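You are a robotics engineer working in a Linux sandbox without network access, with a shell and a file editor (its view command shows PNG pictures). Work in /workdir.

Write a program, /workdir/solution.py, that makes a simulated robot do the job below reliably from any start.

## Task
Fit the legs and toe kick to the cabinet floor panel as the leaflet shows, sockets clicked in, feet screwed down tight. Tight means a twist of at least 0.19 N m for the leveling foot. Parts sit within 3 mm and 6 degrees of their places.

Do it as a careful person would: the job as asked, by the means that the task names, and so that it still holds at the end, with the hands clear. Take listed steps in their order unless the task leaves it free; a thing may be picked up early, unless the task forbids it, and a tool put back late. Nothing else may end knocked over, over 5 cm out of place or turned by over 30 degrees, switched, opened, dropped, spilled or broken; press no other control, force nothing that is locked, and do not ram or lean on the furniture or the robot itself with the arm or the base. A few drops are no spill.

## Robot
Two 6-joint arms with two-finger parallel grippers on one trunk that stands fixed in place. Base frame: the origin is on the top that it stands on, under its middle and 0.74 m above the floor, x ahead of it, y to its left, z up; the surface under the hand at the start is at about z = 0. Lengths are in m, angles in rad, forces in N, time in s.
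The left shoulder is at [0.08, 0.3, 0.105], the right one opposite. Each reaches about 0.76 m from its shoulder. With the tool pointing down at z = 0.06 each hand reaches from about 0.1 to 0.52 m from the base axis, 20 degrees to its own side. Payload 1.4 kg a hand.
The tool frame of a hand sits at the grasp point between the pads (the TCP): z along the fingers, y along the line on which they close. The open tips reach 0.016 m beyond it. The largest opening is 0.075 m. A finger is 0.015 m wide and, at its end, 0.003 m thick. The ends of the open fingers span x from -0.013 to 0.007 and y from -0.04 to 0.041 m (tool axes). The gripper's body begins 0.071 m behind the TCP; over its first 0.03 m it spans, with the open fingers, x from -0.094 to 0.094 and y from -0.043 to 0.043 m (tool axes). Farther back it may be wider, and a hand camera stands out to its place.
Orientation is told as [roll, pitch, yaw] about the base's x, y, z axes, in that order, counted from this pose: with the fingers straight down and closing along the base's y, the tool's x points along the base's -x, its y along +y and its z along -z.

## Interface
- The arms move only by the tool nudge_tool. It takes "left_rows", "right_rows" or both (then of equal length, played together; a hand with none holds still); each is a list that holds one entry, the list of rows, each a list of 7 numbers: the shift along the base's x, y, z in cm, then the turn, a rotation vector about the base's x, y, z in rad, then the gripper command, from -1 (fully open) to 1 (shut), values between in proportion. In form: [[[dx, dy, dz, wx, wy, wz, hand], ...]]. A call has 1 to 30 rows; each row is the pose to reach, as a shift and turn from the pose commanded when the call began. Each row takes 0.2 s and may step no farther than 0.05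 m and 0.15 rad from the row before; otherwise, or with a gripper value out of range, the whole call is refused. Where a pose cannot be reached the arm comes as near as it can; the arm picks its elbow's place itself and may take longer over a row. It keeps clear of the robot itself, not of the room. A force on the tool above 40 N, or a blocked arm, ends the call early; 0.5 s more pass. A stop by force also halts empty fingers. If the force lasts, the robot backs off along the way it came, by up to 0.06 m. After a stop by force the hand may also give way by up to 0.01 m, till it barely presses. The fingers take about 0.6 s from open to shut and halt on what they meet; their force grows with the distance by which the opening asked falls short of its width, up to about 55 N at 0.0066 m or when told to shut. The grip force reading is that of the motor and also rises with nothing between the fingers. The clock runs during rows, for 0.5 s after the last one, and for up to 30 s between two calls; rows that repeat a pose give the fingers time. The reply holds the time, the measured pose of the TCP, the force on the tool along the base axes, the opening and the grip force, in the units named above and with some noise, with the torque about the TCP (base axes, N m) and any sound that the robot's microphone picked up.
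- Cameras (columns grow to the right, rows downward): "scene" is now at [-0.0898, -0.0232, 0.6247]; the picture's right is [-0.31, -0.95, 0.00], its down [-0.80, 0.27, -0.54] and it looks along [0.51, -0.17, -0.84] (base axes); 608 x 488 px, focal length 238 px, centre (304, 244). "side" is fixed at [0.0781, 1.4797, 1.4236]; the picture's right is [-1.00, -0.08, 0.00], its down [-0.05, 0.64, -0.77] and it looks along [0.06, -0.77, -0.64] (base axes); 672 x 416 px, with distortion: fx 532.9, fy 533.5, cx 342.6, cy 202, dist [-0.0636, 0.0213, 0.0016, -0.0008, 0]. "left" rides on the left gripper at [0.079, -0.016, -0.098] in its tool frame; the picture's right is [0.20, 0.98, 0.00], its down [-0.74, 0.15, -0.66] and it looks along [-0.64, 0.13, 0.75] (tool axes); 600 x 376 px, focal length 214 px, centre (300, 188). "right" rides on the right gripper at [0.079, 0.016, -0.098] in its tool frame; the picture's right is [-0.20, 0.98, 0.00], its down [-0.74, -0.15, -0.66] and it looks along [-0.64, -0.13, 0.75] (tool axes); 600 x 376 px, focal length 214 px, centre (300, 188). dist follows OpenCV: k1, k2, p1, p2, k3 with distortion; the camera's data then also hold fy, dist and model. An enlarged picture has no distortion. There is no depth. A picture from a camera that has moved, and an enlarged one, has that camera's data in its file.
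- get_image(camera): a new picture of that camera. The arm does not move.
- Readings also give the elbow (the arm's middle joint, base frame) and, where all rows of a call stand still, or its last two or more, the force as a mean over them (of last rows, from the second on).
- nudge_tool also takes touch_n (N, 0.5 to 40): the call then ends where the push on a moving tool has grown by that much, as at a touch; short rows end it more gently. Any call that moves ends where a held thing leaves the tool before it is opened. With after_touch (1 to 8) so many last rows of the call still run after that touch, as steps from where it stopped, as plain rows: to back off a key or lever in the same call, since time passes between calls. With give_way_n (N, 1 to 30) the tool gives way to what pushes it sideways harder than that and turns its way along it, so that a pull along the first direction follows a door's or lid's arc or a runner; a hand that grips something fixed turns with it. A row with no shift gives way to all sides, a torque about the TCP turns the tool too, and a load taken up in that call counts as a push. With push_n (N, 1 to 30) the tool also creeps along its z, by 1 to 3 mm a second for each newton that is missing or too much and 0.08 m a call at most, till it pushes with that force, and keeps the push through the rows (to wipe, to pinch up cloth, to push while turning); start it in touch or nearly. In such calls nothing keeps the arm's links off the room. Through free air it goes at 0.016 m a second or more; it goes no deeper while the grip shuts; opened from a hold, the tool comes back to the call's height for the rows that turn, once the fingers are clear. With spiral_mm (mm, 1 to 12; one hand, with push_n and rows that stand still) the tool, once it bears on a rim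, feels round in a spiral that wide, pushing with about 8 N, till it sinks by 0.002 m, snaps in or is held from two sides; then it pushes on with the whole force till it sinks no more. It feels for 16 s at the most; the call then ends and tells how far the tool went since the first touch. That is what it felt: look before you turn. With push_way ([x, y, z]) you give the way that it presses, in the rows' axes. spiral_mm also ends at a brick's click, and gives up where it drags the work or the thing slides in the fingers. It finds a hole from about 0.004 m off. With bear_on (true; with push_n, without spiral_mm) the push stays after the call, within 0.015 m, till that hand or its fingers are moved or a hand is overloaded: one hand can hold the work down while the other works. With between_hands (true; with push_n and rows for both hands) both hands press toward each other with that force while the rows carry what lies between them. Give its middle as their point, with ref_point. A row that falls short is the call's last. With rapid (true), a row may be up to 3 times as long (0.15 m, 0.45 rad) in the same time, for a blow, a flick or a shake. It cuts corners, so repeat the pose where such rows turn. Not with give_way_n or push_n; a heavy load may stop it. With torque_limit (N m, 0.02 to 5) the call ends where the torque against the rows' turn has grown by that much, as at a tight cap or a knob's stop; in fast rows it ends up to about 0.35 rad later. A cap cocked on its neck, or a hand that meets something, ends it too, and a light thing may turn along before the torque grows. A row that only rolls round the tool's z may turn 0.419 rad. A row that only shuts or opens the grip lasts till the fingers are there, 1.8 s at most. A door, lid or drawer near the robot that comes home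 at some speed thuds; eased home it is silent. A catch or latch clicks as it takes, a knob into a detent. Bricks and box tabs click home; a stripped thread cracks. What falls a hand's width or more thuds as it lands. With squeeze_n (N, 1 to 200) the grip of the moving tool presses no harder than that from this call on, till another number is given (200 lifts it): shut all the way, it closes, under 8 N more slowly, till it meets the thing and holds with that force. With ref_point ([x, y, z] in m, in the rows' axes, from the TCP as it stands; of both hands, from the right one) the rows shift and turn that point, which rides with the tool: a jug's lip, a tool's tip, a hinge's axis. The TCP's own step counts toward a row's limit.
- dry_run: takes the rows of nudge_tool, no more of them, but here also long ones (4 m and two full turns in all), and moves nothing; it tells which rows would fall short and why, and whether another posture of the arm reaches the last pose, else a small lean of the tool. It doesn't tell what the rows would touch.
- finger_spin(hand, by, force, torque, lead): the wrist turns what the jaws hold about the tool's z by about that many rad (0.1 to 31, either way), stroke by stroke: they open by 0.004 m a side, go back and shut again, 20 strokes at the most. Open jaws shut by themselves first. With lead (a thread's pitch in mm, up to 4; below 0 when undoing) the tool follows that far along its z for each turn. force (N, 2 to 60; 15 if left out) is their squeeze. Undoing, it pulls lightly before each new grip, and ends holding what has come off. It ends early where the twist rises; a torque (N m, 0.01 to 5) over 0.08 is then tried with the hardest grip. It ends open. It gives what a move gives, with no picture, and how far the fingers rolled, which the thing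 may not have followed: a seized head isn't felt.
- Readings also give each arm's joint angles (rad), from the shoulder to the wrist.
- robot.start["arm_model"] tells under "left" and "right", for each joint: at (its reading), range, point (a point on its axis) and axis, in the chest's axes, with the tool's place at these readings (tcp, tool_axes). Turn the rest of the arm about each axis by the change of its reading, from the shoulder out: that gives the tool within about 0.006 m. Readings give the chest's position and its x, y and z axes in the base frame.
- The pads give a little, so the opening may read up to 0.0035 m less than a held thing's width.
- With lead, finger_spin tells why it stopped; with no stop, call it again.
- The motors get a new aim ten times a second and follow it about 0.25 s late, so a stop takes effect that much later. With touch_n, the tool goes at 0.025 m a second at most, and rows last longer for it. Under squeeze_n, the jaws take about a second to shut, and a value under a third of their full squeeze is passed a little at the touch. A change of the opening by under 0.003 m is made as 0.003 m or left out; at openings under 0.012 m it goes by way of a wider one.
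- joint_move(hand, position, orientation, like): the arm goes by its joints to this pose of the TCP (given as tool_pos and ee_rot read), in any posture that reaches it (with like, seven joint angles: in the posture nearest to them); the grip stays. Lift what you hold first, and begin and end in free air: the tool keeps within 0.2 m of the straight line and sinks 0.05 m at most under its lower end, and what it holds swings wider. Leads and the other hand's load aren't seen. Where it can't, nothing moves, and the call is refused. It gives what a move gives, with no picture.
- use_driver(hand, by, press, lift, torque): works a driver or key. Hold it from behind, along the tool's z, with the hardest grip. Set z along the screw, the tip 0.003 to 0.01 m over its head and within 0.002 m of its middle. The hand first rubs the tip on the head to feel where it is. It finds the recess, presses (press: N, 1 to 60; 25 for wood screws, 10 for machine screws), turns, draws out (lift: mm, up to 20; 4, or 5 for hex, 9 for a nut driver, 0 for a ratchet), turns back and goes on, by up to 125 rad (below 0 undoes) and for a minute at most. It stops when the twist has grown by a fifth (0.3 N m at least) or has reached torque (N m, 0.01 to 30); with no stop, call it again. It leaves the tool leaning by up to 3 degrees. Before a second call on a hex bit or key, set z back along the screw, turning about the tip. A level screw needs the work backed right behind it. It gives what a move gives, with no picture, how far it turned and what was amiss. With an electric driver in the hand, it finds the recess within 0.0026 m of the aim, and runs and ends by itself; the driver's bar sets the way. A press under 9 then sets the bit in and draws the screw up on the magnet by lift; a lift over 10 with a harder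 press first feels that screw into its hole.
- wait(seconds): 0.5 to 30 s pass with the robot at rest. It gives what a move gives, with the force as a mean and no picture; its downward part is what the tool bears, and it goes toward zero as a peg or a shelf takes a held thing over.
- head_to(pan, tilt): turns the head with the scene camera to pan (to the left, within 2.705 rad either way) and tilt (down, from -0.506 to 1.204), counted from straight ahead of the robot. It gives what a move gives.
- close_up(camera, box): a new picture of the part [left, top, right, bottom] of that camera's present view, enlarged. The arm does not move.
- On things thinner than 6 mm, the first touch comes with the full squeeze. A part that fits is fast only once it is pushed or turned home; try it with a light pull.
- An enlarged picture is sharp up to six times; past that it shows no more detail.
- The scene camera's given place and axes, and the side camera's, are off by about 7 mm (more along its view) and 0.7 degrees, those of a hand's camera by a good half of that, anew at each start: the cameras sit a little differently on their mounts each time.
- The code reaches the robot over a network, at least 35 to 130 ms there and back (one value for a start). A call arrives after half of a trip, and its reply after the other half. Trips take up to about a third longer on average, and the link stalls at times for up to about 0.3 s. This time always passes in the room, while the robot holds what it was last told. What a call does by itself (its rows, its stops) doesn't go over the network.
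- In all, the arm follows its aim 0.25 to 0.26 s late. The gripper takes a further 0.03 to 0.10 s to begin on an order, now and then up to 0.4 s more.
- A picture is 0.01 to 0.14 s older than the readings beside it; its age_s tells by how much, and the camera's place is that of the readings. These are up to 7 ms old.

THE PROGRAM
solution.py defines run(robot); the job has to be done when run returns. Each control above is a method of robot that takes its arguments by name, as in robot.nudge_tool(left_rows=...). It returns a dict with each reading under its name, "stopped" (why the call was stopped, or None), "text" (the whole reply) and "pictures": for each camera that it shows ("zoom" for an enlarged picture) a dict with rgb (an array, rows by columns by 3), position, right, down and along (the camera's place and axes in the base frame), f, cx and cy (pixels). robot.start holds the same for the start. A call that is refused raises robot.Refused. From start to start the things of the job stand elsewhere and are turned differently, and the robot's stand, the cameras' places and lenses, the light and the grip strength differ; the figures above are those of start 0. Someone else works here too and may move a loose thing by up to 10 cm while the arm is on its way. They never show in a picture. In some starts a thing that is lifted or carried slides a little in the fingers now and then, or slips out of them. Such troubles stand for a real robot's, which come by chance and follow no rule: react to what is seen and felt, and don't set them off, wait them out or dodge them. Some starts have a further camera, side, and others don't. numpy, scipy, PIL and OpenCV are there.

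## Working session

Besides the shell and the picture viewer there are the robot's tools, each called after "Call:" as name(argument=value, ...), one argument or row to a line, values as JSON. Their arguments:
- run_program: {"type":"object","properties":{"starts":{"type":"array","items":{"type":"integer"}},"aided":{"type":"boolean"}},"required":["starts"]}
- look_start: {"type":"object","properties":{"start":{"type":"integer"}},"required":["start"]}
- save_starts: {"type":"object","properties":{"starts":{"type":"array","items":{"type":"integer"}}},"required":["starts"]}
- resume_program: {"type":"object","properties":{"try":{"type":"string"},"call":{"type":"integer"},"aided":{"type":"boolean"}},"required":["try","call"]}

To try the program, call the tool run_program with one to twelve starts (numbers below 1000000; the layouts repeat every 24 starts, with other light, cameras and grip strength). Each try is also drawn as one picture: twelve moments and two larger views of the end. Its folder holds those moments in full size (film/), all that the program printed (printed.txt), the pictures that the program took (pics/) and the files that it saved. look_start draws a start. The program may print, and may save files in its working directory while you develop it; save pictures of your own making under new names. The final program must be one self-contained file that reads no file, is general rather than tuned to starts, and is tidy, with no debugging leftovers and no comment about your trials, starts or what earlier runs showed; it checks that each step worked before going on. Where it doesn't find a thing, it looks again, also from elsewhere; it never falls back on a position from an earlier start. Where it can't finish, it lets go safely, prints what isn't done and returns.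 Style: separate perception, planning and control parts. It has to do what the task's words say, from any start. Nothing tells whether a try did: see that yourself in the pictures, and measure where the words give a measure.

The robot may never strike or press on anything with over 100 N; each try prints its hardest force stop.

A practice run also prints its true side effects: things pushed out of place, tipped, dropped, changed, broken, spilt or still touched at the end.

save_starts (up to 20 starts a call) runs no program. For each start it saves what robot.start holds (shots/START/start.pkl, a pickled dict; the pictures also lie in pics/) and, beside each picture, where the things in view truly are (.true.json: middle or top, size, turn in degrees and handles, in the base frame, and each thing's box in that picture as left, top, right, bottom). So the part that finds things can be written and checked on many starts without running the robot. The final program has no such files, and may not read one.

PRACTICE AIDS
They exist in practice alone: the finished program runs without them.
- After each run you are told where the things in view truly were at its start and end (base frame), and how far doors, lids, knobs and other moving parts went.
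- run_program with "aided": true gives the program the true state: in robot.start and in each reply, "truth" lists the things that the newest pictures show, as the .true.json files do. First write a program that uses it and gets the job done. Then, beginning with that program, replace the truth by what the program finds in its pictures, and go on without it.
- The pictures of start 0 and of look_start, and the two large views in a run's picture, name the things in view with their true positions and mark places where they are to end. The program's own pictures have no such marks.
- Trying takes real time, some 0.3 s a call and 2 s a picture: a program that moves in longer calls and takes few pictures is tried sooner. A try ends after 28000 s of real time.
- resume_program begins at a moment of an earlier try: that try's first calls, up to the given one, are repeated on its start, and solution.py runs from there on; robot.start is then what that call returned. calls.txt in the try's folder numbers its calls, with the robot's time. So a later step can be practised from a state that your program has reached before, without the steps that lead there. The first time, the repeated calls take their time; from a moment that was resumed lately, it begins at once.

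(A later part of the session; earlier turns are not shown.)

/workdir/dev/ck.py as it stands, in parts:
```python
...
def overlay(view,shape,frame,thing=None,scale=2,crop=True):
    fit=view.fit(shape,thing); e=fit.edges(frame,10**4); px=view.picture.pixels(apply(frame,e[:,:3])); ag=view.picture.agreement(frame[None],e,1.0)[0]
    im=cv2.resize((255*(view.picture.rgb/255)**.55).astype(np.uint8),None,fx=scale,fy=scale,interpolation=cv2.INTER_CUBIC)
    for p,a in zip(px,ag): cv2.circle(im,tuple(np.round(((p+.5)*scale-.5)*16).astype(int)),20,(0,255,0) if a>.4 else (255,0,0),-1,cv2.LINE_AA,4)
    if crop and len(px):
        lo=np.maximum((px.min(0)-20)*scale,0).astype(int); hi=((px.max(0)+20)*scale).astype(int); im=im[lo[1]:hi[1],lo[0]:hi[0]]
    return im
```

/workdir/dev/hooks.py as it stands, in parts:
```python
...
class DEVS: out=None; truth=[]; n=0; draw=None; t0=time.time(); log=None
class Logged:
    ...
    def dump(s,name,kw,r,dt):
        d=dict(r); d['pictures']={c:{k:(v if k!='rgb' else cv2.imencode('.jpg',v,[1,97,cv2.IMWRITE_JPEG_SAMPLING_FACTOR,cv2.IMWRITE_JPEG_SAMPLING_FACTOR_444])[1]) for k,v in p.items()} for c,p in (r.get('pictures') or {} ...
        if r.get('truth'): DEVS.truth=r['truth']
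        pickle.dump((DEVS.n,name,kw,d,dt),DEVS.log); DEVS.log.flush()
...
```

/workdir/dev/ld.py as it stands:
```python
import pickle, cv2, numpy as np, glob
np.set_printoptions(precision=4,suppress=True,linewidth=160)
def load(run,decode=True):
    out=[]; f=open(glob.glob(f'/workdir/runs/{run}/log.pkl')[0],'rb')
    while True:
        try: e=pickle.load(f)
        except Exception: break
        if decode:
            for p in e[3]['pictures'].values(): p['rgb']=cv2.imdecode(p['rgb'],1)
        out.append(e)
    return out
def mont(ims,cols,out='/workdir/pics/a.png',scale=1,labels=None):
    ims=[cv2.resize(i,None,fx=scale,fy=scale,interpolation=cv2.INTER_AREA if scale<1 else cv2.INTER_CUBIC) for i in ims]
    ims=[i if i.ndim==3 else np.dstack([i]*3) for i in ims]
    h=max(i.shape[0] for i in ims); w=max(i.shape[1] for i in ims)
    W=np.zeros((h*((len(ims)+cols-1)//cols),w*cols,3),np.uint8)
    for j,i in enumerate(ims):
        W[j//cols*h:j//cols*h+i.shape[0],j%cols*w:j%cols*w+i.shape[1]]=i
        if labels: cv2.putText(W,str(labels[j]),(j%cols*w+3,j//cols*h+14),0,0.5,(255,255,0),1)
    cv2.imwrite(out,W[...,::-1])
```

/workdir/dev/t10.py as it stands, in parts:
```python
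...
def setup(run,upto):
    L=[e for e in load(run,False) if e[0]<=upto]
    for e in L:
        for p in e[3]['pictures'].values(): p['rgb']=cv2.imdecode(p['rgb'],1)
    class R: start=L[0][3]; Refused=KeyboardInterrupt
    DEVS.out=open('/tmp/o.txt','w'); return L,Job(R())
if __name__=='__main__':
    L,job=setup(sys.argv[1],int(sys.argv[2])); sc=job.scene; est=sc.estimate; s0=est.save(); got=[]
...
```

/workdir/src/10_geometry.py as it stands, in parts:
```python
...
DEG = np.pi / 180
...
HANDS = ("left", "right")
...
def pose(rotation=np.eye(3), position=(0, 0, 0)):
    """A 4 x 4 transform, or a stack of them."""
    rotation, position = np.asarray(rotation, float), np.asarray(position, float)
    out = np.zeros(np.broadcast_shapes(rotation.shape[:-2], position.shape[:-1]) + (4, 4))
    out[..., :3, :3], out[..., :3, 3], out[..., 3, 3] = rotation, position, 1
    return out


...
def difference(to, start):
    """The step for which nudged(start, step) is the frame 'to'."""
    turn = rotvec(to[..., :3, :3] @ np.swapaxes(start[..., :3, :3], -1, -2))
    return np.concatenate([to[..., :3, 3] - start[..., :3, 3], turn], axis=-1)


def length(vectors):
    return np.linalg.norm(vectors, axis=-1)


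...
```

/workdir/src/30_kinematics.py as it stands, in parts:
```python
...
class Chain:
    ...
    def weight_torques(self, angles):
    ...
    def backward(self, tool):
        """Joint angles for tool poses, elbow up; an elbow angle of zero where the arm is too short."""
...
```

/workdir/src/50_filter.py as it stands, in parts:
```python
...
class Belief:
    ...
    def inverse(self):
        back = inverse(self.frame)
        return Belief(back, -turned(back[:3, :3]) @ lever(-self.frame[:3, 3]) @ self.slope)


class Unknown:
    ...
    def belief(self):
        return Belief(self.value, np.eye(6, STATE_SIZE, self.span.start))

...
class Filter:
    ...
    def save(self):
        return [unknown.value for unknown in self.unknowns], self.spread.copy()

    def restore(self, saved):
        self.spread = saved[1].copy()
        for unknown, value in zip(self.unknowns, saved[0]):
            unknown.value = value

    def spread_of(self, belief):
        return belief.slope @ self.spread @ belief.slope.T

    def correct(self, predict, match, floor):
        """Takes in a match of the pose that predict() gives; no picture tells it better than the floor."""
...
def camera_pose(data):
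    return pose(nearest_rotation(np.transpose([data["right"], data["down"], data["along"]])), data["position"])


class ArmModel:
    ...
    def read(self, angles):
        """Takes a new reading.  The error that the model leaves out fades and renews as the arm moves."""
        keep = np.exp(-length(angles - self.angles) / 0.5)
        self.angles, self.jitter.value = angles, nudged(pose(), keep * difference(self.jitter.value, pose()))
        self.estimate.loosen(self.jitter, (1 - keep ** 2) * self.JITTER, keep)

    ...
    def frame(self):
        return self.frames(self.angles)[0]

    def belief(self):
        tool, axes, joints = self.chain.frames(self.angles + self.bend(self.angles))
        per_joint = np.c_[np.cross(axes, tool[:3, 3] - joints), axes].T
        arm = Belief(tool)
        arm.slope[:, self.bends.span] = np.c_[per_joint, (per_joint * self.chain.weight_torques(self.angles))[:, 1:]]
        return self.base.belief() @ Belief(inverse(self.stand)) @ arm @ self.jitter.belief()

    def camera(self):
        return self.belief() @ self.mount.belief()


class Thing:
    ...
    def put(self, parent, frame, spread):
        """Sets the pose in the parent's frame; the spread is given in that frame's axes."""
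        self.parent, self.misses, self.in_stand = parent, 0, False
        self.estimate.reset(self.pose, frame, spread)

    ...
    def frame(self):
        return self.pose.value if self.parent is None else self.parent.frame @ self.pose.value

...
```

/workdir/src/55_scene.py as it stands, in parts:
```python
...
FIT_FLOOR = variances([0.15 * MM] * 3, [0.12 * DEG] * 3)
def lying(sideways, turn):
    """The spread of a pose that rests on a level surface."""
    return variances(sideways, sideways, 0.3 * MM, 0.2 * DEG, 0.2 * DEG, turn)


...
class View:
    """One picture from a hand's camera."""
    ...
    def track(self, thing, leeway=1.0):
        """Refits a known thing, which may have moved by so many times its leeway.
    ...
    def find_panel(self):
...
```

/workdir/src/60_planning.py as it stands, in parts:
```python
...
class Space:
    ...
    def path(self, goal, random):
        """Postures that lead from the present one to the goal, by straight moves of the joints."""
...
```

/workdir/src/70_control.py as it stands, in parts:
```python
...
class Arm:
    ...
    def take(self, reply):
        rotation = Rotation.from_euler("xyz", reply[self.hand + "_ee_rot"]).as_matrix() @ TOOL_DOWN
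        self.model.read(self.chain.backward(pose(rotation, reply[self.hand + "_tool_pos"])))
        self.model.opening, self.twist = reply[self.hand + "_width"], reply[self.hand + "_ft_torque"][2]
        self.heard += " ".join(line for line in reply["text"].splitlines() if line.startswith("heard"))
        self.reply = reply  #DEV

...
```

```bash
cd /workdir/dev; cat > t11.py <<'E'
from t10 import *
L,job=setup(sys.argv[1],int(sys.argv[2])); sc=job.scene
last={}
for e in L[1:]:
    if e[1]=='nudge_tool':
        for h in HANDS: last[h]=np.array(e[3][h+'_joint angles']); 
        tl=e[3]['t']
    if e[1]=='get_image':
        h=e[2]['camera']; p=e[3]['pictures'][h]; a=sc.arms[h]
        q=a.chain.backward(camera_pose(p)@inverse(a.read_mount))
        print(e[0],h,'q',np.round(q,3),'last',np.round(1e3*(np.delete(last[h],2)-q),1),last[h][2],'age',p.get('age_s'),'t',tl,e[3].get('t'))
print(sc.arms['right'].chain.limits.T)
E
python3 t11.py 050_start120 45; python3 t11.py 050_start112 35; python3 t11.py 049_start102 45
```

```text
3 left q [ 0.679 -0.007  1.599  1.385  1.545  1.162] last [ 1.5  0.2 -1.8  0.9  0.6  0.2] 0.0 age 0.049 t 4.5 None
5 left q [ 1.315  0.188  1.31   1.396  1.582 -0.623] last [-2.9 -5.   5.5 -0.4 -2.4 -3.8] 0.0 age 0.039 t 9.3 None
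8 right q [ 0.544 -0.675  2.127  1.208  1.458  0.383] last [-5.3  0.4  0.9  0.3 -4.2 -3.3] 0.0 age 0.039 t 16.8 None
11 left q [ 1.034 -0.164  1.701  1.111  1.641 -1.336] last [-6.  -1.5  1.6  0.7 -4.3 -5.8] 0.0 age 0.024 t 25.0 None
14 right q [ 0.555 -0.134  1.754  1.269  1.465  0.713] last [-0.3  1.3 -0.1 -0.5  0.6  0.5] 0.0 age 0.041 t 33.2 None
17 left q [ 0.998 -0.19   1.842  0.972  1.509  1.033] last [-0.4 -0.5  1.   0.5  1.3  0.1] 0.0 age 0.031 t 40.1 None
20 right q [ 0.142 -0.351  1.932  1.268  1.592 -0.702] last [-2.4 -3.1  3.5 -1.2 -1.8 -2.6] 0.0 age 0.022 t 47.6 None
22 right q [ 1.109 -0.363  1.856  1.351  1.401  1.049] last [-1.3 -0.5  0.6 -0.5 -0.7  0.1] 0.0 age 0.02 t 50.3 None
24 right q [ 1.259 -0.007  1.62   1.248  1.55  -0.578] last [-0.9 -5.   7.4 -1.5 -0.1 -0.3] 0.0 age 0.048 t 56.4 None
27 left q [ 0.417 -0.486  1.938  1.332  1.495  0.471] last [ 1.7 -1.1 -0.7  0.2  1.   2.2] 0.0 age 0.041 t 66.6 None
30 right q [ 0.071  0.154  1.399  1.421  1.563 -0.409] last [-1.  -2.   2.1 -2.2 -1.3 -0.9] 0.0 age 0.045 t 75.1 None
32 right q [ 0.061 -0.116  1.782  1.138  1.481  1.302] last [-0.1  4.4 -4.7  0.4 -1.2 -0.5] 0.0 age 0.019 t 80.0 None
34 right q [ 0.433  0.022  1.551  1.392  1.557 -0.653] last [-1.7 -6.   8.4 -3.  -1.8 -0.4] 0.0 age 0.023 t 86.4 None
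36 right q [-0.623 -0.366  1.95   1.349  1.508  1.368] last [-0.2  7.7 -5.6 -0.5  0.4 -0.4] 0.0 age 0.032 t 93.6 None
39 left q [-0.356  0.045  1.586  1.262  1.541  1.215] last [ 2.7  3.7 -4.9  0.4  1.8  3.2] 0.0 age 0.021 t 99.8 None
42 right q [-0.437 -0.214  1.82   1.334  1.623 -1.353] last [-3.3 -0.8  0.3 -0.5 -2.1 -3.3] 0.0 age 0.031 t 106.2 None
45 left q [-0.039 -0.378  2.274  1.087  1.701  0.927] last [ 4.   2.6 -0.1 -2.5  1.5  2.9] 0.0 age 0.048 t 113.1 None
[[-2.5831 -1.5359  0.0349 -1.5359  0.0349 -2.0595]
 [ 3.0194  2.0595  3.0543  1.5359  3.1067  2.0595]]
3 right q [ 0.82   0.083  1.424  1.409  1.572 -0.123] last [ 2.3 -1.3  1.7 -1.1  1.1  2.7] 0.0 age 0.093 t 5.0 None
6 left q [ 1.237 -0.242  1.844  0.99   1.582 -0.052] last [-2.9  2.8 -3.  -0.2 -0.6 -2. ] 0.0 age 0.117 t 13.1 None
9 right q [ 0.536 -0.74   1.856  1.372  1.381  0.778] last [-5.2 -0.1 -0.9  2.   5.1 -3.1] 0.0 age 0.119 t 20.4 None
12 left q [ 1.302 -0.05   1.344  1.382  1.549 -0.486] last [-3.1  3.1 -4.1 -0.1 -0.6 -3.2] 0.0 age 0.098 t 28.2 None
15 right q [ 1.035 -0.597  1.906  1.328  1.537  0.461] last [-4.1  2.5 -1.8 -1.8  0.7  3. ] 0.0 age 0.117 t 36.4 None
18 left q [ 1.426 -0.488  2.084  0.863  1.645 -1.393] last [-1.5  5.9 -5.   1.1  0.5 -0.1] 0.0 age 0.121 t 45.8 None
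21 right q [ 0.103 -0.693  2.047  1.367  1.719 -0.836] last [ 1.8 -2.1  0.4  1.   0.   2.9] 0.0 age 0.102 t 55.4 None
23 right q [ 0.703 -0.195  1.769  1.261  1.576  1.474] last [-1.1 -1.5  3.1 -0.8 -1.8 -0.6] 0.0 age 0.106 t 59.2 None
26 left q [ 0.45  -0.333  1.731  1.318  1.426  1.364] last [ 3.9 -1.7  3.6 -1.7  1.7  3.8] 0.0 age 0.094 t 68.8 None
29 right q [ 1.593 -0.484  1.967  1.12   1.663 -0.551] last [ 6.9  1.1 -0.5  0.7  5.6  6. ] 0.0 age 0.119 t 80.3 None
31 right q [-0.156 -0.421  1.847  1.373  1.58   0.202] last [-0.7 -1.1  0.   1.6 -0.1 -0.5] 0.0 age 0.121 t 86.3 None
33 right q [-0.141 -0.019  1.399  1.234  1.596 -0.341] last [ 0.5 -0.2 -0.9  0.3  0.6  1.2] 0.0 age 0.109 t 90.5 None
35 right q [-0.863 -0.05   1.681  1.236  1.583  0.544] last [-3.4 -0.8  0.4  0.2 -1.7 -2.8] 0.0 age 0.103 t 95.3 None
[[-2.5831 -1.5359  0.0349 -1.5359  0.0349 -2.0595]
 [ 3.0194  2.0595  3.0543  1.5359  3.1067  2.0595]]
3 left q [ 0.675 -0.003  1.608  1.375  1.539  1.155] last [-0.6 -0.  -0.8  0.2  0.4  0.1] 0.0 age 0.097 t 4.5 None
6 right q [ 1.003 -0.356  1.945  1.372  1.537  0.496] last [-2.8 -0.4 -0.8  0.3  0.9 -0.3] 0.0 age 0.081 t 10.9 None
9 left q [-0.138 -0.068  1.705  1.268  1.598 -0.909] last [ 1.9 -1.6  0.4  0.5  1.1  2.8] 0.0 age 0.094 t 17.4 None
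12 right q [-0.507 -0.217  1.775  1.359  1.532  0.856] last [ 3.5 -2.7  2.5  1.1 -0.1  2.5] 0.0 age 0.069 t 22.8 None
14 right q [ 0.601 -0.076  1.727  1.428  1.572 -1.13 ] last [-1.3  0.6 -1.1 -1.8  1.1 -1.4] 0.0 age 0.095 t 28.2 None
17 left q [ 1.117 -0.105  1.756  1.131  1.617 -1.17 ] last [ 4.5  2.2 -2.   1.9  2.8  4.2] 0.0 age 0.074 t 38.8 None
20 right q [ 0.254 -0.636  2.026  1.374  1.677 -0.47 ] last [ 1.2 -0.9  0.2 -0.4  0.4  1.2] 0.0 age 0.076 t 47.5 None
23 left q [ 0.744 -0.438  1.931  1.131  1.511 -0.036] last [ 3.2  1.6 -1.6  1.7  1.7  1.1] 0.0 age 0.089 t 53.9 None
26 right q [ 0.526 -0.397  1.768  1.334  1.441  1.156] last [ 2.8 -1.1 -0.2 -1.5  1.5  2.5] 0.0 age 0.073 t 60.0 None
29 left q [ 0.951 -0.442  1.994  1.015  1.4    1.376] last [-2.  -0.1  0.7  1.5  0.2 -1.1] 0.0 age 0.096 t 66.3 None
32 right q [ 0.576 -0.689  2.15   1.214  1.433  0.377] last [ 2.6 -0.2  0.4  0.8 -0.   1.9] 0.0 age 0.091 t 72.2 None
34 right q [ 1.223 -0.229  1.761  1.41   1.617 -1.3  ] last [-1.4  0.2 -1.6 -3.3  1.4 -1.7] 0.0 age 0.067 t 76.7 None
37 left q [ 0.488 -0.169  1.703  1.224  1.582 -0.905] last [ 4.1 -0.  -0.9  0.6  2.9  3.4] 0.0 age 0.085 t 89.2 None
39 left q [ 0.156 -0.634  2.002  1.377  1.658 -1.119] last [ 6.1 -1.   0.   2.3  4.   5.4] 0.0 age 0.085 t 94.0 None
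42 right q [-0.006 -0.396  1.991  1.284  1.505  1.38 ] last [ 4.3 -1.7  0.5  0.6 -0.5  3.7] 0.0 age 0.088 t 101.5 None
44 right q [-0.658 -0.36   1.979  1.315  1.577  0.237] last [ 3.7 -0.9  2.   2.6  1.   3.9] 0.0 age 0.075 t 105.3 None
[[-2.5831 -1.5359  0.0349 -1.5359  0.0349 -2.0595]
 [ 3.0194  2.0595  3.0543  1.5359  3.1067  2.0595]]
```

```bash
cd /workdir/dev; cat > t12.py <<'E'
from t10 import *
ims=[]
for run,calls in (('050_start120',[8,14]),('050_start112',[9,23]),('049_start102',[32,26])):
    L,job=setup(run,max(calls)); sc=job.scene
    def draw(tag,view,thing,m,extra):
        if tag=='track' and DEVS.n in calls: ims.append(overlay(view,thing.shape,m.frame,thing,scale=1.5,crop=False)); print(run,DEVS.n,m.quality)
    DEVS.draw=draw
    for e in L[1:]:
        DEVS.n=e[0]
        if e[1]=='nudge_tool': [a.take(e[3]) for a in job.arms.values()]
        if e[1]=='get_image':
            h=e[2]['camera']; v=View(sc,h,e[3]['pictures'][h])
            v.track(sc.panel) if sc.panel.known else v.find_panel()
mont(ims,2)
E
python3 t12.py
```

```text
050_start120 8 0.8301666261693955
050_start120 14 0.8473634519776745
050_start112 9 0.8302671964274297
050_start112 23 0.8311306157957657
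049_start102 26 0.8438705611410775
049_start102 32 0.8276166942368435
```

View /workdir/pics/a.png

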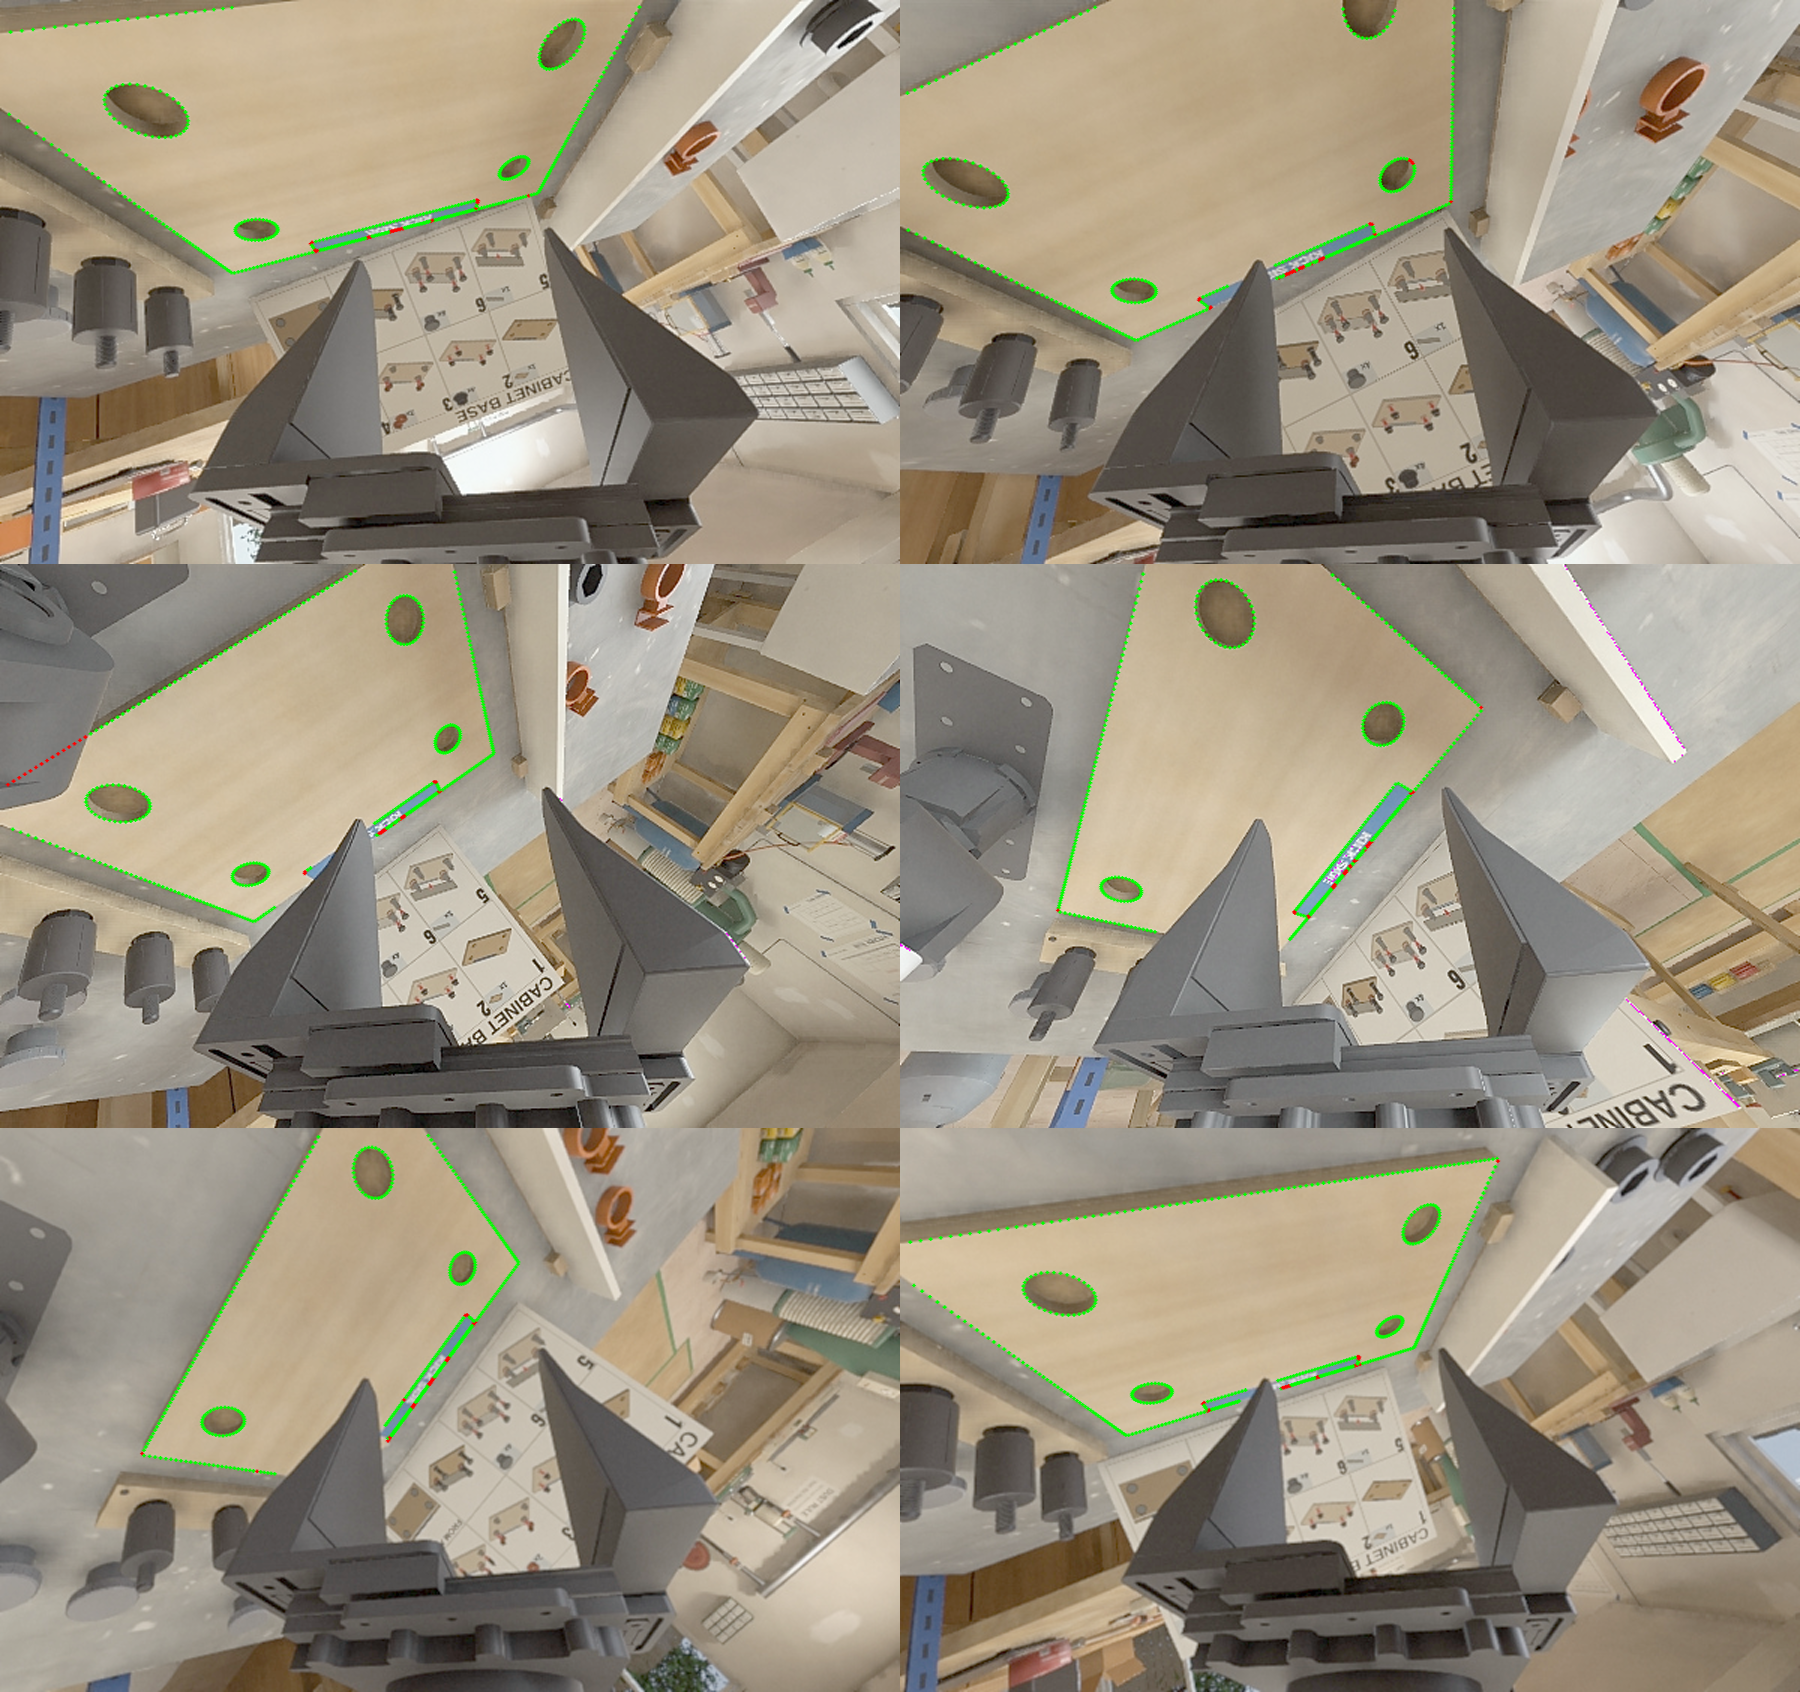

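```bash
cd /workdir/dev; cat > t13.py <<'E'
from t10 import *
def collect(run,upto):
    L,job=setup(run,upto); sc=job.scene; est=sc.estimate; s0=est.save(); got=[]
    acc=View.accept
    def accept(self,thing,m): got.append((DEVS.n,self.arm,self.arm.angles,m)); acc(self,thing,m)
    View.accept=accept
    for e in L[1:]:
        DEVS.n=e[0]
        if e[1]=='nudge_tool': [a.take(e[3]) for a in job.arms.values()]
        if e[1]=='get_image':
            h=e[2]['camera']; v=View(sc,h,e[3]['pictures'][h])
            v.track(sc.panel) if sc.panel.known else v.find_panel()
    View.accept=acc
    return job,s0,got
def solve(job,s0,got,P):
    sc=job.scene; est=sc.estimate; est.restore(s0); sc.panel.put(None,P,lying(.02,6*DEG)); out=[]
    for n,arm,ang,m in got:
        arm.read(ang); pr=lambda: arm.camera().inverse()@sc.panel.belief()
        b=pr(); S=est.spread_of(b)+np.linalg.inv(m.information+1e-6*np.eye(6))+2*FIT_FLOOR; d=difference(m.frame,b.frame)
        dq=np.linalg.lstsq(b.slope[:,arm.bends.span][:,:6],d,rcond=None)[0]
        out.append((n,arm,ang,d@np.linalg.solve(S,d),d,dq))
        est.correct(pr,m,max(1,length(m.frame[:3,3])/.22)**2*FIT_FLOOR)
    return out
if __name__=='__main__':
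  for run,bad in (('050_start120',[8]),('050_start112',[9]),('049_start102',[32])):
    job,s0,got=collect(run,45); P=job.scene.panel.pose.value
    got=[g for g in got if g[0] not in bad]+[g for g in got if g[0] in bad]
    for n,arm,ang,chi,d,dq in solve(job,s0,got,P):
        if arm.hand=='right': print(run,n,'chi %5.1f'%chi,'q',np.round(ang,2),'tau',np.round(arm.chain.weight_torques(ang),2)[1:5],'dq deg',np.round(dq/DEG,1))
E
python3 t13.py
```

```text
050_start120 14 chi  13.8 q [ 0.56 -0.13  1.75  1.27  1.47  0.71] tau [3.56 4.56 0.19 0.23] dq deg [ 6.3 -6.5  5.2 -5.9  3.7  2.3]
050_start120 20 chi   3.6 q [ 0.14 -0.35  1.93  1.27  1.59 -0.7 ] tau [ 1.99  4.57  0.24 -0.19] dq deg [-1.  -0.3  0.1  0.  -0.1 -0.9]
050_start120 22 chi   7.6 q [ 1.11 -0.36  1.86  1.35  1.4   1.05] tau [1.87 4.53 0.31 0.31] dq deg [ 0.9 -0.4  0.  -0.2  0.2  1. ]
050_start120 24 chi  11.2 q [ 1.26 -0.01  1.62  1.25  1.55 -0.58] tau [ 4.52  4.57  0.21 -0.15] dq deg [0.2 0.1 0.3 0.3 1.  0. ]
050_start120 30 chi   0.9 q [ 0.07  0.15  1.4   1.42  1.56 -0.41] tau [ 5.51  4.35  0.05 -0.12] dq deg [ 0.   0.3 -0.3  0.2  0.  -0.1]
050_start120 32 chi   4.1 q [ 0.06 -0.12  1.78  1.14  1.48  1.3 ] tau [3.96 4.83 0.42 0.31] dq deg [ 0.3  0.4 -0.4  0.4  0.1 -0.1]
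050_start120 34 chi   2.4 q [ 0.43  0.02  1.55  1.39  1.56 -0.65] tau [ 4.59  4.42  0.1  -0.17] dq deg [-0.1  0.2 -0.3  0.1 -0.1 -0. ]
050_start120 36 chi  12.8 q [-0.62 -0.37  1.95  1.35  1.51  1.37] tau [1.96 4.64 0.31 0.31] dq deg [ 0.1  0.1  0.1  0.2  0.1 -0.4]
050_start120 42 chi   0.3 q [-0.44 -0.21  1.82  1.33  1.62 -1.35] tau [ 3.06  4.65  0.3  -0.31] dq deg [ 0.1  0.1 -0.1  0.1  0.1  0.1]
050_start120 8 chi 729.8 q [ 0.54 -0.68  2.13  1.21  1.46  0.38] tau [-0.13  4.56  0.4   0.14] dq deg [-4.1  0.2  0.2 -0.6 -0.2 -1.5]
050_start112 3 chi   6.9 q [ 0.82  0.08  1.42  1.41  1.57 -0.12] tau [ 4.97  4.34  0.1  -0.04] dq deg [-2.3  1.6  1.   5.  -1.2 -1. ]
050_start112 15 chi   5.9 q [ 1.04 -0.6   1.91  1.33  1.54  0.46] tau [0.11 4.33 0.44 0.13] dq deg [ 1.4 -0.2  1.1 -0.9  0.5  0.9]
050_start112 21 chi   4.1 q [ 0.1  -0.69  2.05  1.37  1.72 -0.84] tau [-0.41  4.38  0.39 -0.25] dq deg [-0.2 -0.   0.2 -0.5 -0.8 -0.1]
050_start112 23 chi   5.3 q [ 0.7  -0.2   1.77  1.26  1.58  1.47] tau [3.32 4.77 0.45 0.28] dq deg [-0.5  0.2 -0.4  0.3  0.1 -0.4]
050_start112 29 chi   3.4 q [ 1.59 -0.48  1.97  1.12  1.66 -0.55] tau [ 1.19  4.69  0.47 -0.17] dq deg [ 0.3 -0.2 -0.   0.4  0.2  0.4]
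050_start112 31 chi  11.8 q [-0.16 -0.42  1.85  1.37  1.58  0.2 ] tau [1.29 4.36 0.23 0.05] dq deg [0.3 0.1 0.2 0.2 0.2 0.1]
050_start112 9 chi 266.8 q [ 0.54 -0.74  1.86  1.37  1.38  0.78] tau [-1.04  4.02  0.61  0.22] dq deg [ 3.2 -0.5  0.4 -0.3  0.1  2.7]
049_start102 14 chi   4.7 q [ 0.6  -0.08  1.73  1.43  1.57 -1.13] tau [ 3.9   4.47  0.08 -0.27] dq deg [ 1.4 -1.8  1.4 -5.7 -0.7  0.9]
049_start102 20 chi   1.5 q [ 0.25 -0.64  2.03  1.37  1.68 -0.47] tau [-0.11  4.35  0.29 -0.16] dq deg [-0.  -0.5 -0.3  0.4  0.1 -0.2]
049_start102 26 chi   1.7 q [ 0.53 -0.4   1.77  1.33  1.44  1.16] tau [1.6  4.51 0.48 0.29] dq deg [ 0.7  0.2 -0.3  0.3  0.6  0.3]
049_start102 34 chi   2.2 q [ 1.22 -0.23  1.76  1.41  1.62 -1.3 ] tau [ 2.85  4.56  0.28 -0.3 ] dq deg [ 0.4 -0.1 -0.   0.  -0.   0.5]
049_start102 42 chi   3.0 q [-0.01 -0.4   1.99  1.28  1.5   1.38] tau [1.82 4.71 0.37 0.31] dq deg [ 0.1  0.2 -0.   0.1 -0.1 -0.1]
049_start102 44 chi   4.3 q [-0.66 -0.36  1.98  1.32  1.58  0.24] tau [1.8  4.45 0.08 0.07] dq deg [0.4 0.1 0.1 0.1 0.4 0.2]
049_start102 32 chi 216.9 q [ 0.58 -0.69  2.15  1.21  1.43  0.38] tau [-0.21  4.56  0.38  0.15] dq deg [-2.7  0.1 -0.   0.1 -0.3 -1.2]
```

```bash
cd /workdir/dev; cat > t14.py <<'E'
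from t13 import *
res=[]
for d in sorted(glob.glob('/workdir/runs/%s_start*'%sys.argv[1])):
    run=os.path.basename(d)
    try: job,s0,got=collect(run,50)
    except Exception as e: print(run,e); continue
    P=job.scene.panel.pose.value; bad=[]
    while True:
        keep=[g for g in got if g not in bad]
        loo=[solve(job,s0,[h for h in keep if h is not g]+[g],P)[-1] for g in keep]
        k=int(np.argmax([l[3] for l in loo]))
        if loo[k][3]<40 or len(bad)>2: break
        bad.append(keep[k])
    loo+=[solve(job,s0,keep+[g],P)[-1] for g in bad]
    for n,arm,ang,chi,dd,dq in loo: res.append((run,n,arm.hand,ang,chi,dd,dq,arm.chain.weight_torques(ang)))
pickle.dump(res,open('/tmp/loo_%s.pkl'%sys.argv[1],'wb'))
E
(timeout 560 python3 t14.py 049 & timeout 560 python3 t14.py 050; wait); cat > t15.py <<'E'
from ld import *
R=sum([pickle.load(open(f,'rb')) for f in glob.glob('/tmp/loo_*.pkl')],[])
print(len(R),np.percentile([r[4] for r in R],[50,90,97]))
for r in sorted(R,key=lambda r:r[3][1]):
    if r[4]>25 or r[3][1]<-0.6: print(r[0],r[1],r[2],'chi %5.1f'%r[4],np.round(r[3],2),np.round(r[7][1],2),np.round(np.degrees(r[6]),1))
E
python3 t15.py
```

```text
330 [ 1.6342  4.994  10.8685]
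050_start113 27 left chi   7.7 [ 0.36 -0.78  2.11  1.38  1.26  1.06] -0.88 [-0.3 -0.5  0.2 -0.2 -0.  -0.2]
049_start100 27 left chi   4.4 [ 0.37 -0.77  2.11  1.4   1.29  1.08] -0.83 [ 1.1 -0.9  0.4 -0.5  0.5  1. ]
050_start116 10 right chi   2.3 [ 0.42 -0.75  2.05  1.34  1.36  0.77] -0.81 [ 0.8 -0.3 -0.  -0.1  0.7  0.7]
050_start112 9 right chi 260.6 [ 0.54 -0.74  1.86  1.37  1.38  0.78] -1.04 [ 3.3 -0.4  0.3 -0.4  0.1  2.8]
049_start111 8 right chi   4.6 [ 0.39 -0.74  2.    1.38  1.54  0.08] -0.85 [-0.  -0.3 -0.1  0.1 -0.1 -0. ]
049_start107 43 right chi   0.4 [ 0.06 -0.74  2.13  1.37  1.48  0.99] -0.58 [-0.1 -0.1  0.1 -0.1 -0.  -0.1]
049_start103 28 right chi   0.5 [ 0.51 -0.73  2.12  1.21  1.37  0.52] -0.45 [-0.1 -0.   0.   0.  -0.  -0.1]
050_start121 41 left chi   1.0 [ 0.87 -0.71  2.05  1.4   1.55 -0.05] -0.63 [ 0.1  0.1 -0.2  0.1 -0.   0. ]
050_start122 44 right chi   1.8 [-0.76 -0.71  2.03  1.41  1.72 -0.38] -0.62 [ 0.2 -0.   0.   0.1 -0.   0. ]
050_start123 27 left chi   2.2 [ 0.56 -0.7   2.    1.4   1.4   0.48] -0.61 [ 0.  -0.1 -0.2  0.   0.1  0. ]
050_start117 50 right chi   2.3 [-0.15 -0.7   2.03  1.4   1.59  0.01] -0.56 [ 0.2 -0.2 -0.1 -0.1  0.1  0.2]
050_start118 44 right chi   4.5 [-0.76 -0.7   2.02  1.36  1.66 -0.39] -0.52 [0.4 0.  0.  0.1 0.  0.2]
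049_start110 42 right chi   2.1 [-0.75 -0.69  2.03  1.4   1.68 -0.36] -0.53 [-0.7  0.3 -0.2 -0.2 -0.6 -0.6]
050_start112 21 right chi   8.0 [ 0.1  -0.69  2.05  1.37  1.72 -0.84] -0.41 [-1.3  0.1  0.1 -0.7 -0.8 -1.1]
049_start102 32 right chi 230.9 [ 0.58 -0.69  2.15  1.21  1.43  0.38] -0.21 [-2.6  0.1 -0.1  0.1 -0.3 -1.1]
050_start117 43 left chi   1.5 [ 0.51 -0.69  2.11  1.41  1.48  1.06] -0.32 [ 0.7 -0.4  0.3 -0.2  0.   0.7]
049_start110 8 right chi   1.3 [ 0.56 -0.69  2.14  1.21  1.48  0.41] -0.2 [ 0.1  0.1 -0.2  0.2  0.1  0.1]
049_start109 21 right chi   2.6 [ 0.82 -0.68  2.16  1.09  1.54 -0.02] -0.06 [ 0.3  0.  -0.   0.1  0.4  0.3]
050_start118 8 right chi   1.3 [ 0.56 -0.68  2.14  1.21  1.49  0.41] -0.17 [ 0.4 -0.2  0.1 -0.   0.4  0.3]
050_start123 8 right chi   0.5 [ 0.57 -0.68  2.14  1.21  1.48  0.41] -0.17 [ 0.2  0.1 -0.1  0.1  0.1  0.1]
049_start105 9 right chi   1.4 [ 0.18 -0.68  2.06  1.4   1.59 -0.27] -0.4 [-0.3  0.  -0.  -0.1 -0.2 -0.1]
050_start113 8 right chi   2.1 [ 0.56 -0.68  2.13  1.2   1.49  0.41] -0.13 [-0.2  0.  -0.   0.2 -0.  -0.2]
050_start120 8 right chi 729.8 [ 0.54 -0.68  2.13  1.21  1.46  0.38] -0.13 [-4.1  0.2  0.2 -0.6 -0.2 -1.5]
049_start100 8 right chi   2.6 [ 0.55 -0.67  2.13  1.21  1.49  0.4 ] -0.12 [-0.1 -0.2  0.   0.1  0.1 -0. ]
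050_start121 8 right chi  56.8 [ 0.56 -0.67  2.12  1.22  1.48  0.4 ] -0.13 [-1.  -0.   0.1 -0.1  0.1  0.2]
050_start117 8 right chi   2.0 [ 0.57 -0.67  2.12  1.21  1.48  0.41] -0.11 [-0.3  0.1  0.   0.1 -0.2 -0.2]
050_start115 8 right chi   0.2 [ 0.56 -0.67  2.12  1.21  1.49  0.42] -0.11 [ 0.1 -0.   0.  -0.   0.1  0.1]
050_start119 8 right chi   0.6 [ 0.54 -0.67  2.12  1.21  1.48  0.39] -0.1 [-0.   0.1 -0.1  0.1  0.  -0.1]
049_start109 9 right chi   0.4 [ 0.15 -0.67  2.08  1.38  1.57 -0.3 ] -0.32 [ 0.3 -0.1 -0.   0.   0.1  0.3]
049_start103 31 left chi   3.6 [ 1.15 -0.66  2.04  1.22  1.7  -1.4 ] 0.11 [ 0.5 -0.4  0.   0.3 -0.   0.6]
050_start122 8 right chi   0.5 [ 0.21 -0.66  2.07  1.39  1.61 -0.24] -0.25 [ 0.  -0.   0.  -0.   0.   0.1]
050_start117 45 left chi   0.6 [ 1.53 -0.65  2.11  1.23  1.63 -0.37] -0.03 [ 0.2 -0.  -0.   0.1  0.3  0.1]
050_start114 9 right chi   1.5 [ 0.19 -0.65  2.06  1.39  1.61 -0.22] -0.24 [ 0.2  0.  -0.1  0.1  0.1  0.5]
049_start101 44 right chi   2.4 [-0.35 -0.65  2.07  1.36  1.42  1.29] 0.03 [ 0.2 -0.1 -0.  -0.1 -0.   0.4]
050_start118 17 left chi   3.0 [ 1.02 -0.65  2.15  0.99  1.69 -1.33] 0.44 [-0.4 -0.2 -0.1 -0.  -0.5 -0.1]
050_start121 20 right chi   0.7 [ 0.06 -0.64  2.1   1.25  1.67 -0.61] 0.04 [-0.1 -0.1  0.2 -0.1 -0.   0.1]
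049_start102 20 right chi   1.8 [ 0.25 -0.64  2.03  1.37  1.68 -0.47] -0.11 [-0.5 -0.2  0.2 -0.2 -0.5 -0.3]
049_start102 39 left chi   1.0 [ 0.16 -0.63  2.    1.38  1.66 -1.12] 0.01 [-0.3 -0.1  0.   0.1 -0.3 -0. ]
050_start123 17 left chi   2.3 [ 1.07 -0.62  2.16  1.03  1.72 -1.33] 0.56 [-0.   0.3 -0.4  0.  -0.1  0.1]
050_start119 17 left chi   3.1 [ 1.04 -0.62  2.13  1.03  1.7  -1.39] 0.58 [ 0.7  0.3 -0.6  0.3  0.5  0.5]
050_start117 17 left chi   2.9 [ 1.1  -0.62  2.14  1.    1.77 -1.38] 0.6 [-0.5 -0.5  0.4 -0.4 -0.4 -0.3]
050_start114 41 right chi   1.2 [-1.01 -0.61  2.07  1.17  1.72 -0.46] 0.33 [-0.   0.   0.   0.1 -0.2 -0.1]
```

```bash
cd /workdir/runs; python3 - <<'E'
import glob,re,numpy as np,collections
S=[];F=collections.Counter();big=collections.defaultdict(list)
for f in sorted(glob.glob('049_*/out.txt')+glob.glob('050_*/out.txt')+glob.glob('046_*/out.txt')):
    for l in open(f):
        m=re.match(r'\[(\d+) .*track floor panel q (\S+) n (\d+) s (\S+) .*(True|False)',l)
        if m:
            if m[5]=='True':
                S.append(float(m[4]))
                if float(m[4])>16: big[f[:12]].append((int(m[1]),float(m[4])))
            else: F[f[:12]]+=1
        if 'MOVED floor' in l: big[f[:12]].append('M')
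print(len(S),np.percentile(S,[50,90,99,99.9])); print(F)
for k,v in big.items(): print(k,v)
E
cd /workdir; cat src/60_planning.py | sed -n 95,179p
```

```text
4158 [ 2.      7.6    19.4    26.1843]
Counter({'050_start122': 23, '046_start105': 1, '046_start23/': 1, '049_start105': 1, '049_start108': 1, '049_start110': 1, '050_start117': 1})
046_start101 [(222, 16.3)]
046_start104 [(138, 21.7), (169, 21.2), 'M', (416, 26.2), 'M', (328, 17.4)]
046_start105 [(118, 16.8), (156, 24.5), (78, 17.7), (106, 20.1)]
046_start107 ['M', (172, 17.5)]
046_start108 [(145, 19.6)]
046_start109 ['M', (862, 16.9), (78, 20.5)]
046_start75/ [(384, 19.4)]
049_start100 [(78, 19.6), 'M', (179, 22.4), (333, 19.1)]
049_start101 [(175, 20.8), (210, 27.9), (270, 17.3)]
049_start102 ['M', 'M', (158, 16.8), (303, 19.9)]
049_start103 [(70, 16.5)]
049_start104 [(158, 22.2)]
049_start105 [(120, 19.4), (141, 19.4), (183, 17.3), (408, 16.3), (586, 16.2)]
049_start107 ['M']
049_start108 [(142, 24.5), (192, 17.0), (225, 19.5), (268, 22.6), (296, 17.4)]
049_start109 [(205, 19.2)]
049_start110 ['M', (243, 19.4)]
049_start111 [(91, 17.2), 'M']
050_start112 ['M', (9, 20.5), (12, 25.6), 'M', 'M', (29, 18.9), (108, 26.5), (240, 17.2), (852, 21.2)]
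050_start113 [(65, 18.1), (94, 21.4), (394, 19.3)]
050_start114 ['M']
050_start115 [(83, 17.3), (117, 23.8), (282, 20.2)]
050_start116 [(62, 19.5), (66, 23.2), (267, 24.5), (282, 20.8)]
050_start118 [(64, 19.5), (109, 16.6), (303, 19.0), (366, 18.3)]
050_start119 [(89, 18.0), (198, 18.4)]
050_start120 ['M', (14, 30.3), 'M', (17, 19.4), 'M', (20, 16.7), 'M', (27, 19.6), 'M', 'M', (54, 16.1), 'M', 'M', 'M', (169, 18.9), 'M', 'M', 'M', (414, 23.5), 'M']
050_start121 [(14, 21.3), (20, 17.8), (89, 26.4), 'M', (283, 21.0)]
050_start122 ['M', 'M', (511, 16.6), (618, 18.7), 'M', (629, 23.5), (633, 24.1)]
050_start123 [(53, 22.4), (817, 26.1)]
                return route
        raise Setback("no free path")

    def detours(self, ends, count, random):
        """Reachable postures scattered round the straight way, mostly above it."""
        between = ends[0] + np.clip(random.uniform(-0.2, 1.2, (count, 1)), 0, 1) * (ends[1] - ends[0])
        tools = self.arm.frames(between)[0]
        scatter = random.normal(size=(count, 6)) * (0.07, 0.07, 0.05, 0.2, 0.2, 0.5) + (0, 0, 0.05, 0, 0, 0)
        scatter *= random.uniform(0.3, 1.3, (count, 1))
        postures = self.arm.postures(pose(rot(scatter[:, 3:]) @ tools[:, :3, :3], tools[:, :3, 3] + scatter[:, :3]))
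        return postures[(self.arm.chain.slack(postures) > 0.08) & (remoteness(postures, self.refusals) > 0.2)]


def shortest_route(nodes, is_free):
    """A chain of short links from the first node to the second, with its corners cut where they can be.

    Only the links that it would use are tested; nodes whose links turn out blocked are shunned ever more.
    """
    costs = length((nodes[:, None] - nodes) * JOINT_WEIGHTS) ** 2.5 + 0.02
    link_is_free = functools.cache(lambda a, b: is_free(nodes[a], nodes[b]))
    for _ in range(400):
        before = dijkstra(costs, indices=0, return_predecessors=True)[1]
        if before[1] < 0:
            break
        route = [1]
        while route[0]:
            route.insert(0, before[route[0]])
        blocked = [link for link in zip(route, route[1:]) if not link_is_free(*link)]
        for link in blocked:
            costs[link] = costs[link[::-1]] = np.inf
            costs[:, link] *= 1.3
        if not blocked:
            kept = [0]
            while kept[-1] != 1:
                kept.append(next(node for node in route[::-1] if link_is_free(kept[-1], node)))
            return list(nodes[kept[1:]])
    return None


def tool_over(arm, bearing, reach, height, tilt=0.0, roll=0.0):
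    """Tool poses in polar terms about the arm's base; the tilt leans the fingers outward."""
    place = pose(rot(-np.multiply.outer(tilt, Y)), np.multiply.outer(reach, X) + np.multiply.outer(height, Z))
    return arm.stand @ spin(bearing) @ place @ spin(roll) @ pose(TOOL_DOWN)


def viewpoints(scene, hand):
    """Free postures high over the table, drawn at random, and the camera's poses there."""
    arm = scene.arms[hand]
    draws = scene.random.uniform((-1.9, 0.12, 0.15, -0.1, -1.7), (1.9, 0.33, 0.26, 0.7, 1.7), (900, 5))
    postures = arm.postures(tool_over(arm, *draws.T))
    postures = postures[(arm.chain.slack(postures) > 0.1) & (remoteness(postures, scene.refusals[hand]) > 0.2)]
    space = Space(scene, hand, MAX_OPENING, extra=[(UNSEEN, pose())], alone=True)
    postures = postures[space.clearances(postures).min(axis=1) > TRAVEL_MARGIN]
    return postures, arm.frames(postures)[0] @ arm.mount.value


def in_plain_view(picture, points):
    """Which of these points, in the camera's frame, lie well inside the picture and away from the fingers."""
    columns, rows = np.moveaxis(picture.pixels(points) / picture.size, -1, 0)
    return picture.shows(points, 25) & ((rows < 0.42) | (abs(columns - 0.5) > 0.3) & (rows < 0.7))


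def viewpoints_on_cells(scene, hand, picture, wanted):
    """Postures from which the hand's camera shows much of the wanted cells, each with its worth."""
    arm, (postures, cameras) = scene.arms[hand], viewpoints(scene, hand)
    points = apply(inverse(cameras), CELLS + 0.025 * Z)
    steep = length(CELLS[:, :2] - cameras[:, None, :2, 3]) < 1.5 * cameras[:, None, 2, 3]
    sharp = np.clip((0.5 - length(points)) / 0.12, 0, 1)
    novelty = np.clip(remoteness(postures, scene.viewpoints[hand]), 0.1, 0.6)
    effort = (1 + 0.15 * remoteness(postures, arm.angles)) / novelty
    likely = np.argsort(-((in_plain_view(picture, points) * steep * sharp) @ wanted) / effort)[:12]
    return [((scene.cells_in_sight(arm, cameras[k], picture) > 0.9) * sharp[k] @ wanted / effort[k], hand, postures[k])
            for k in likely]


def viewpoints_on_end(scene, hand, picture, end):
    """Postures from which the hand's camera shows this end of the board from the side, each with its worth."""
    arm, (postures, cameras) = scene.arms[hand], viewpoints(scene, hand)
    upright = apply(end, np.linspace(BOARD_END.high, BOARD_END.high * (1, 1, 0.2), 8))
    points, sights = apply(inverse(cameras), upright), upright.mean(axis=0) - cameras[:, :3, 3]
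    worths = in_plain_view(picture, points).all(axis=1) * np.sqrt(abs(sights @ end[:3, 0])) / length(sights) ** 2
    worths *= length(np.cross(sights, end[:3, 1])) / length(sights) / (1 + 0.1 * remoteness(postures, arm.angles))
    likely = [k for k in np.argsort(-worths)[:12] if worths[k]]
    shown = [EdgeFit(picture, None, scene.blockers(arm, cameras[k], scene.board)).unblocked(points[k]) for k in likely]
    return [(worths[k] * share.mean() ** 2, hand, postures[k]) for k, share in zip(likely, shown)]
```

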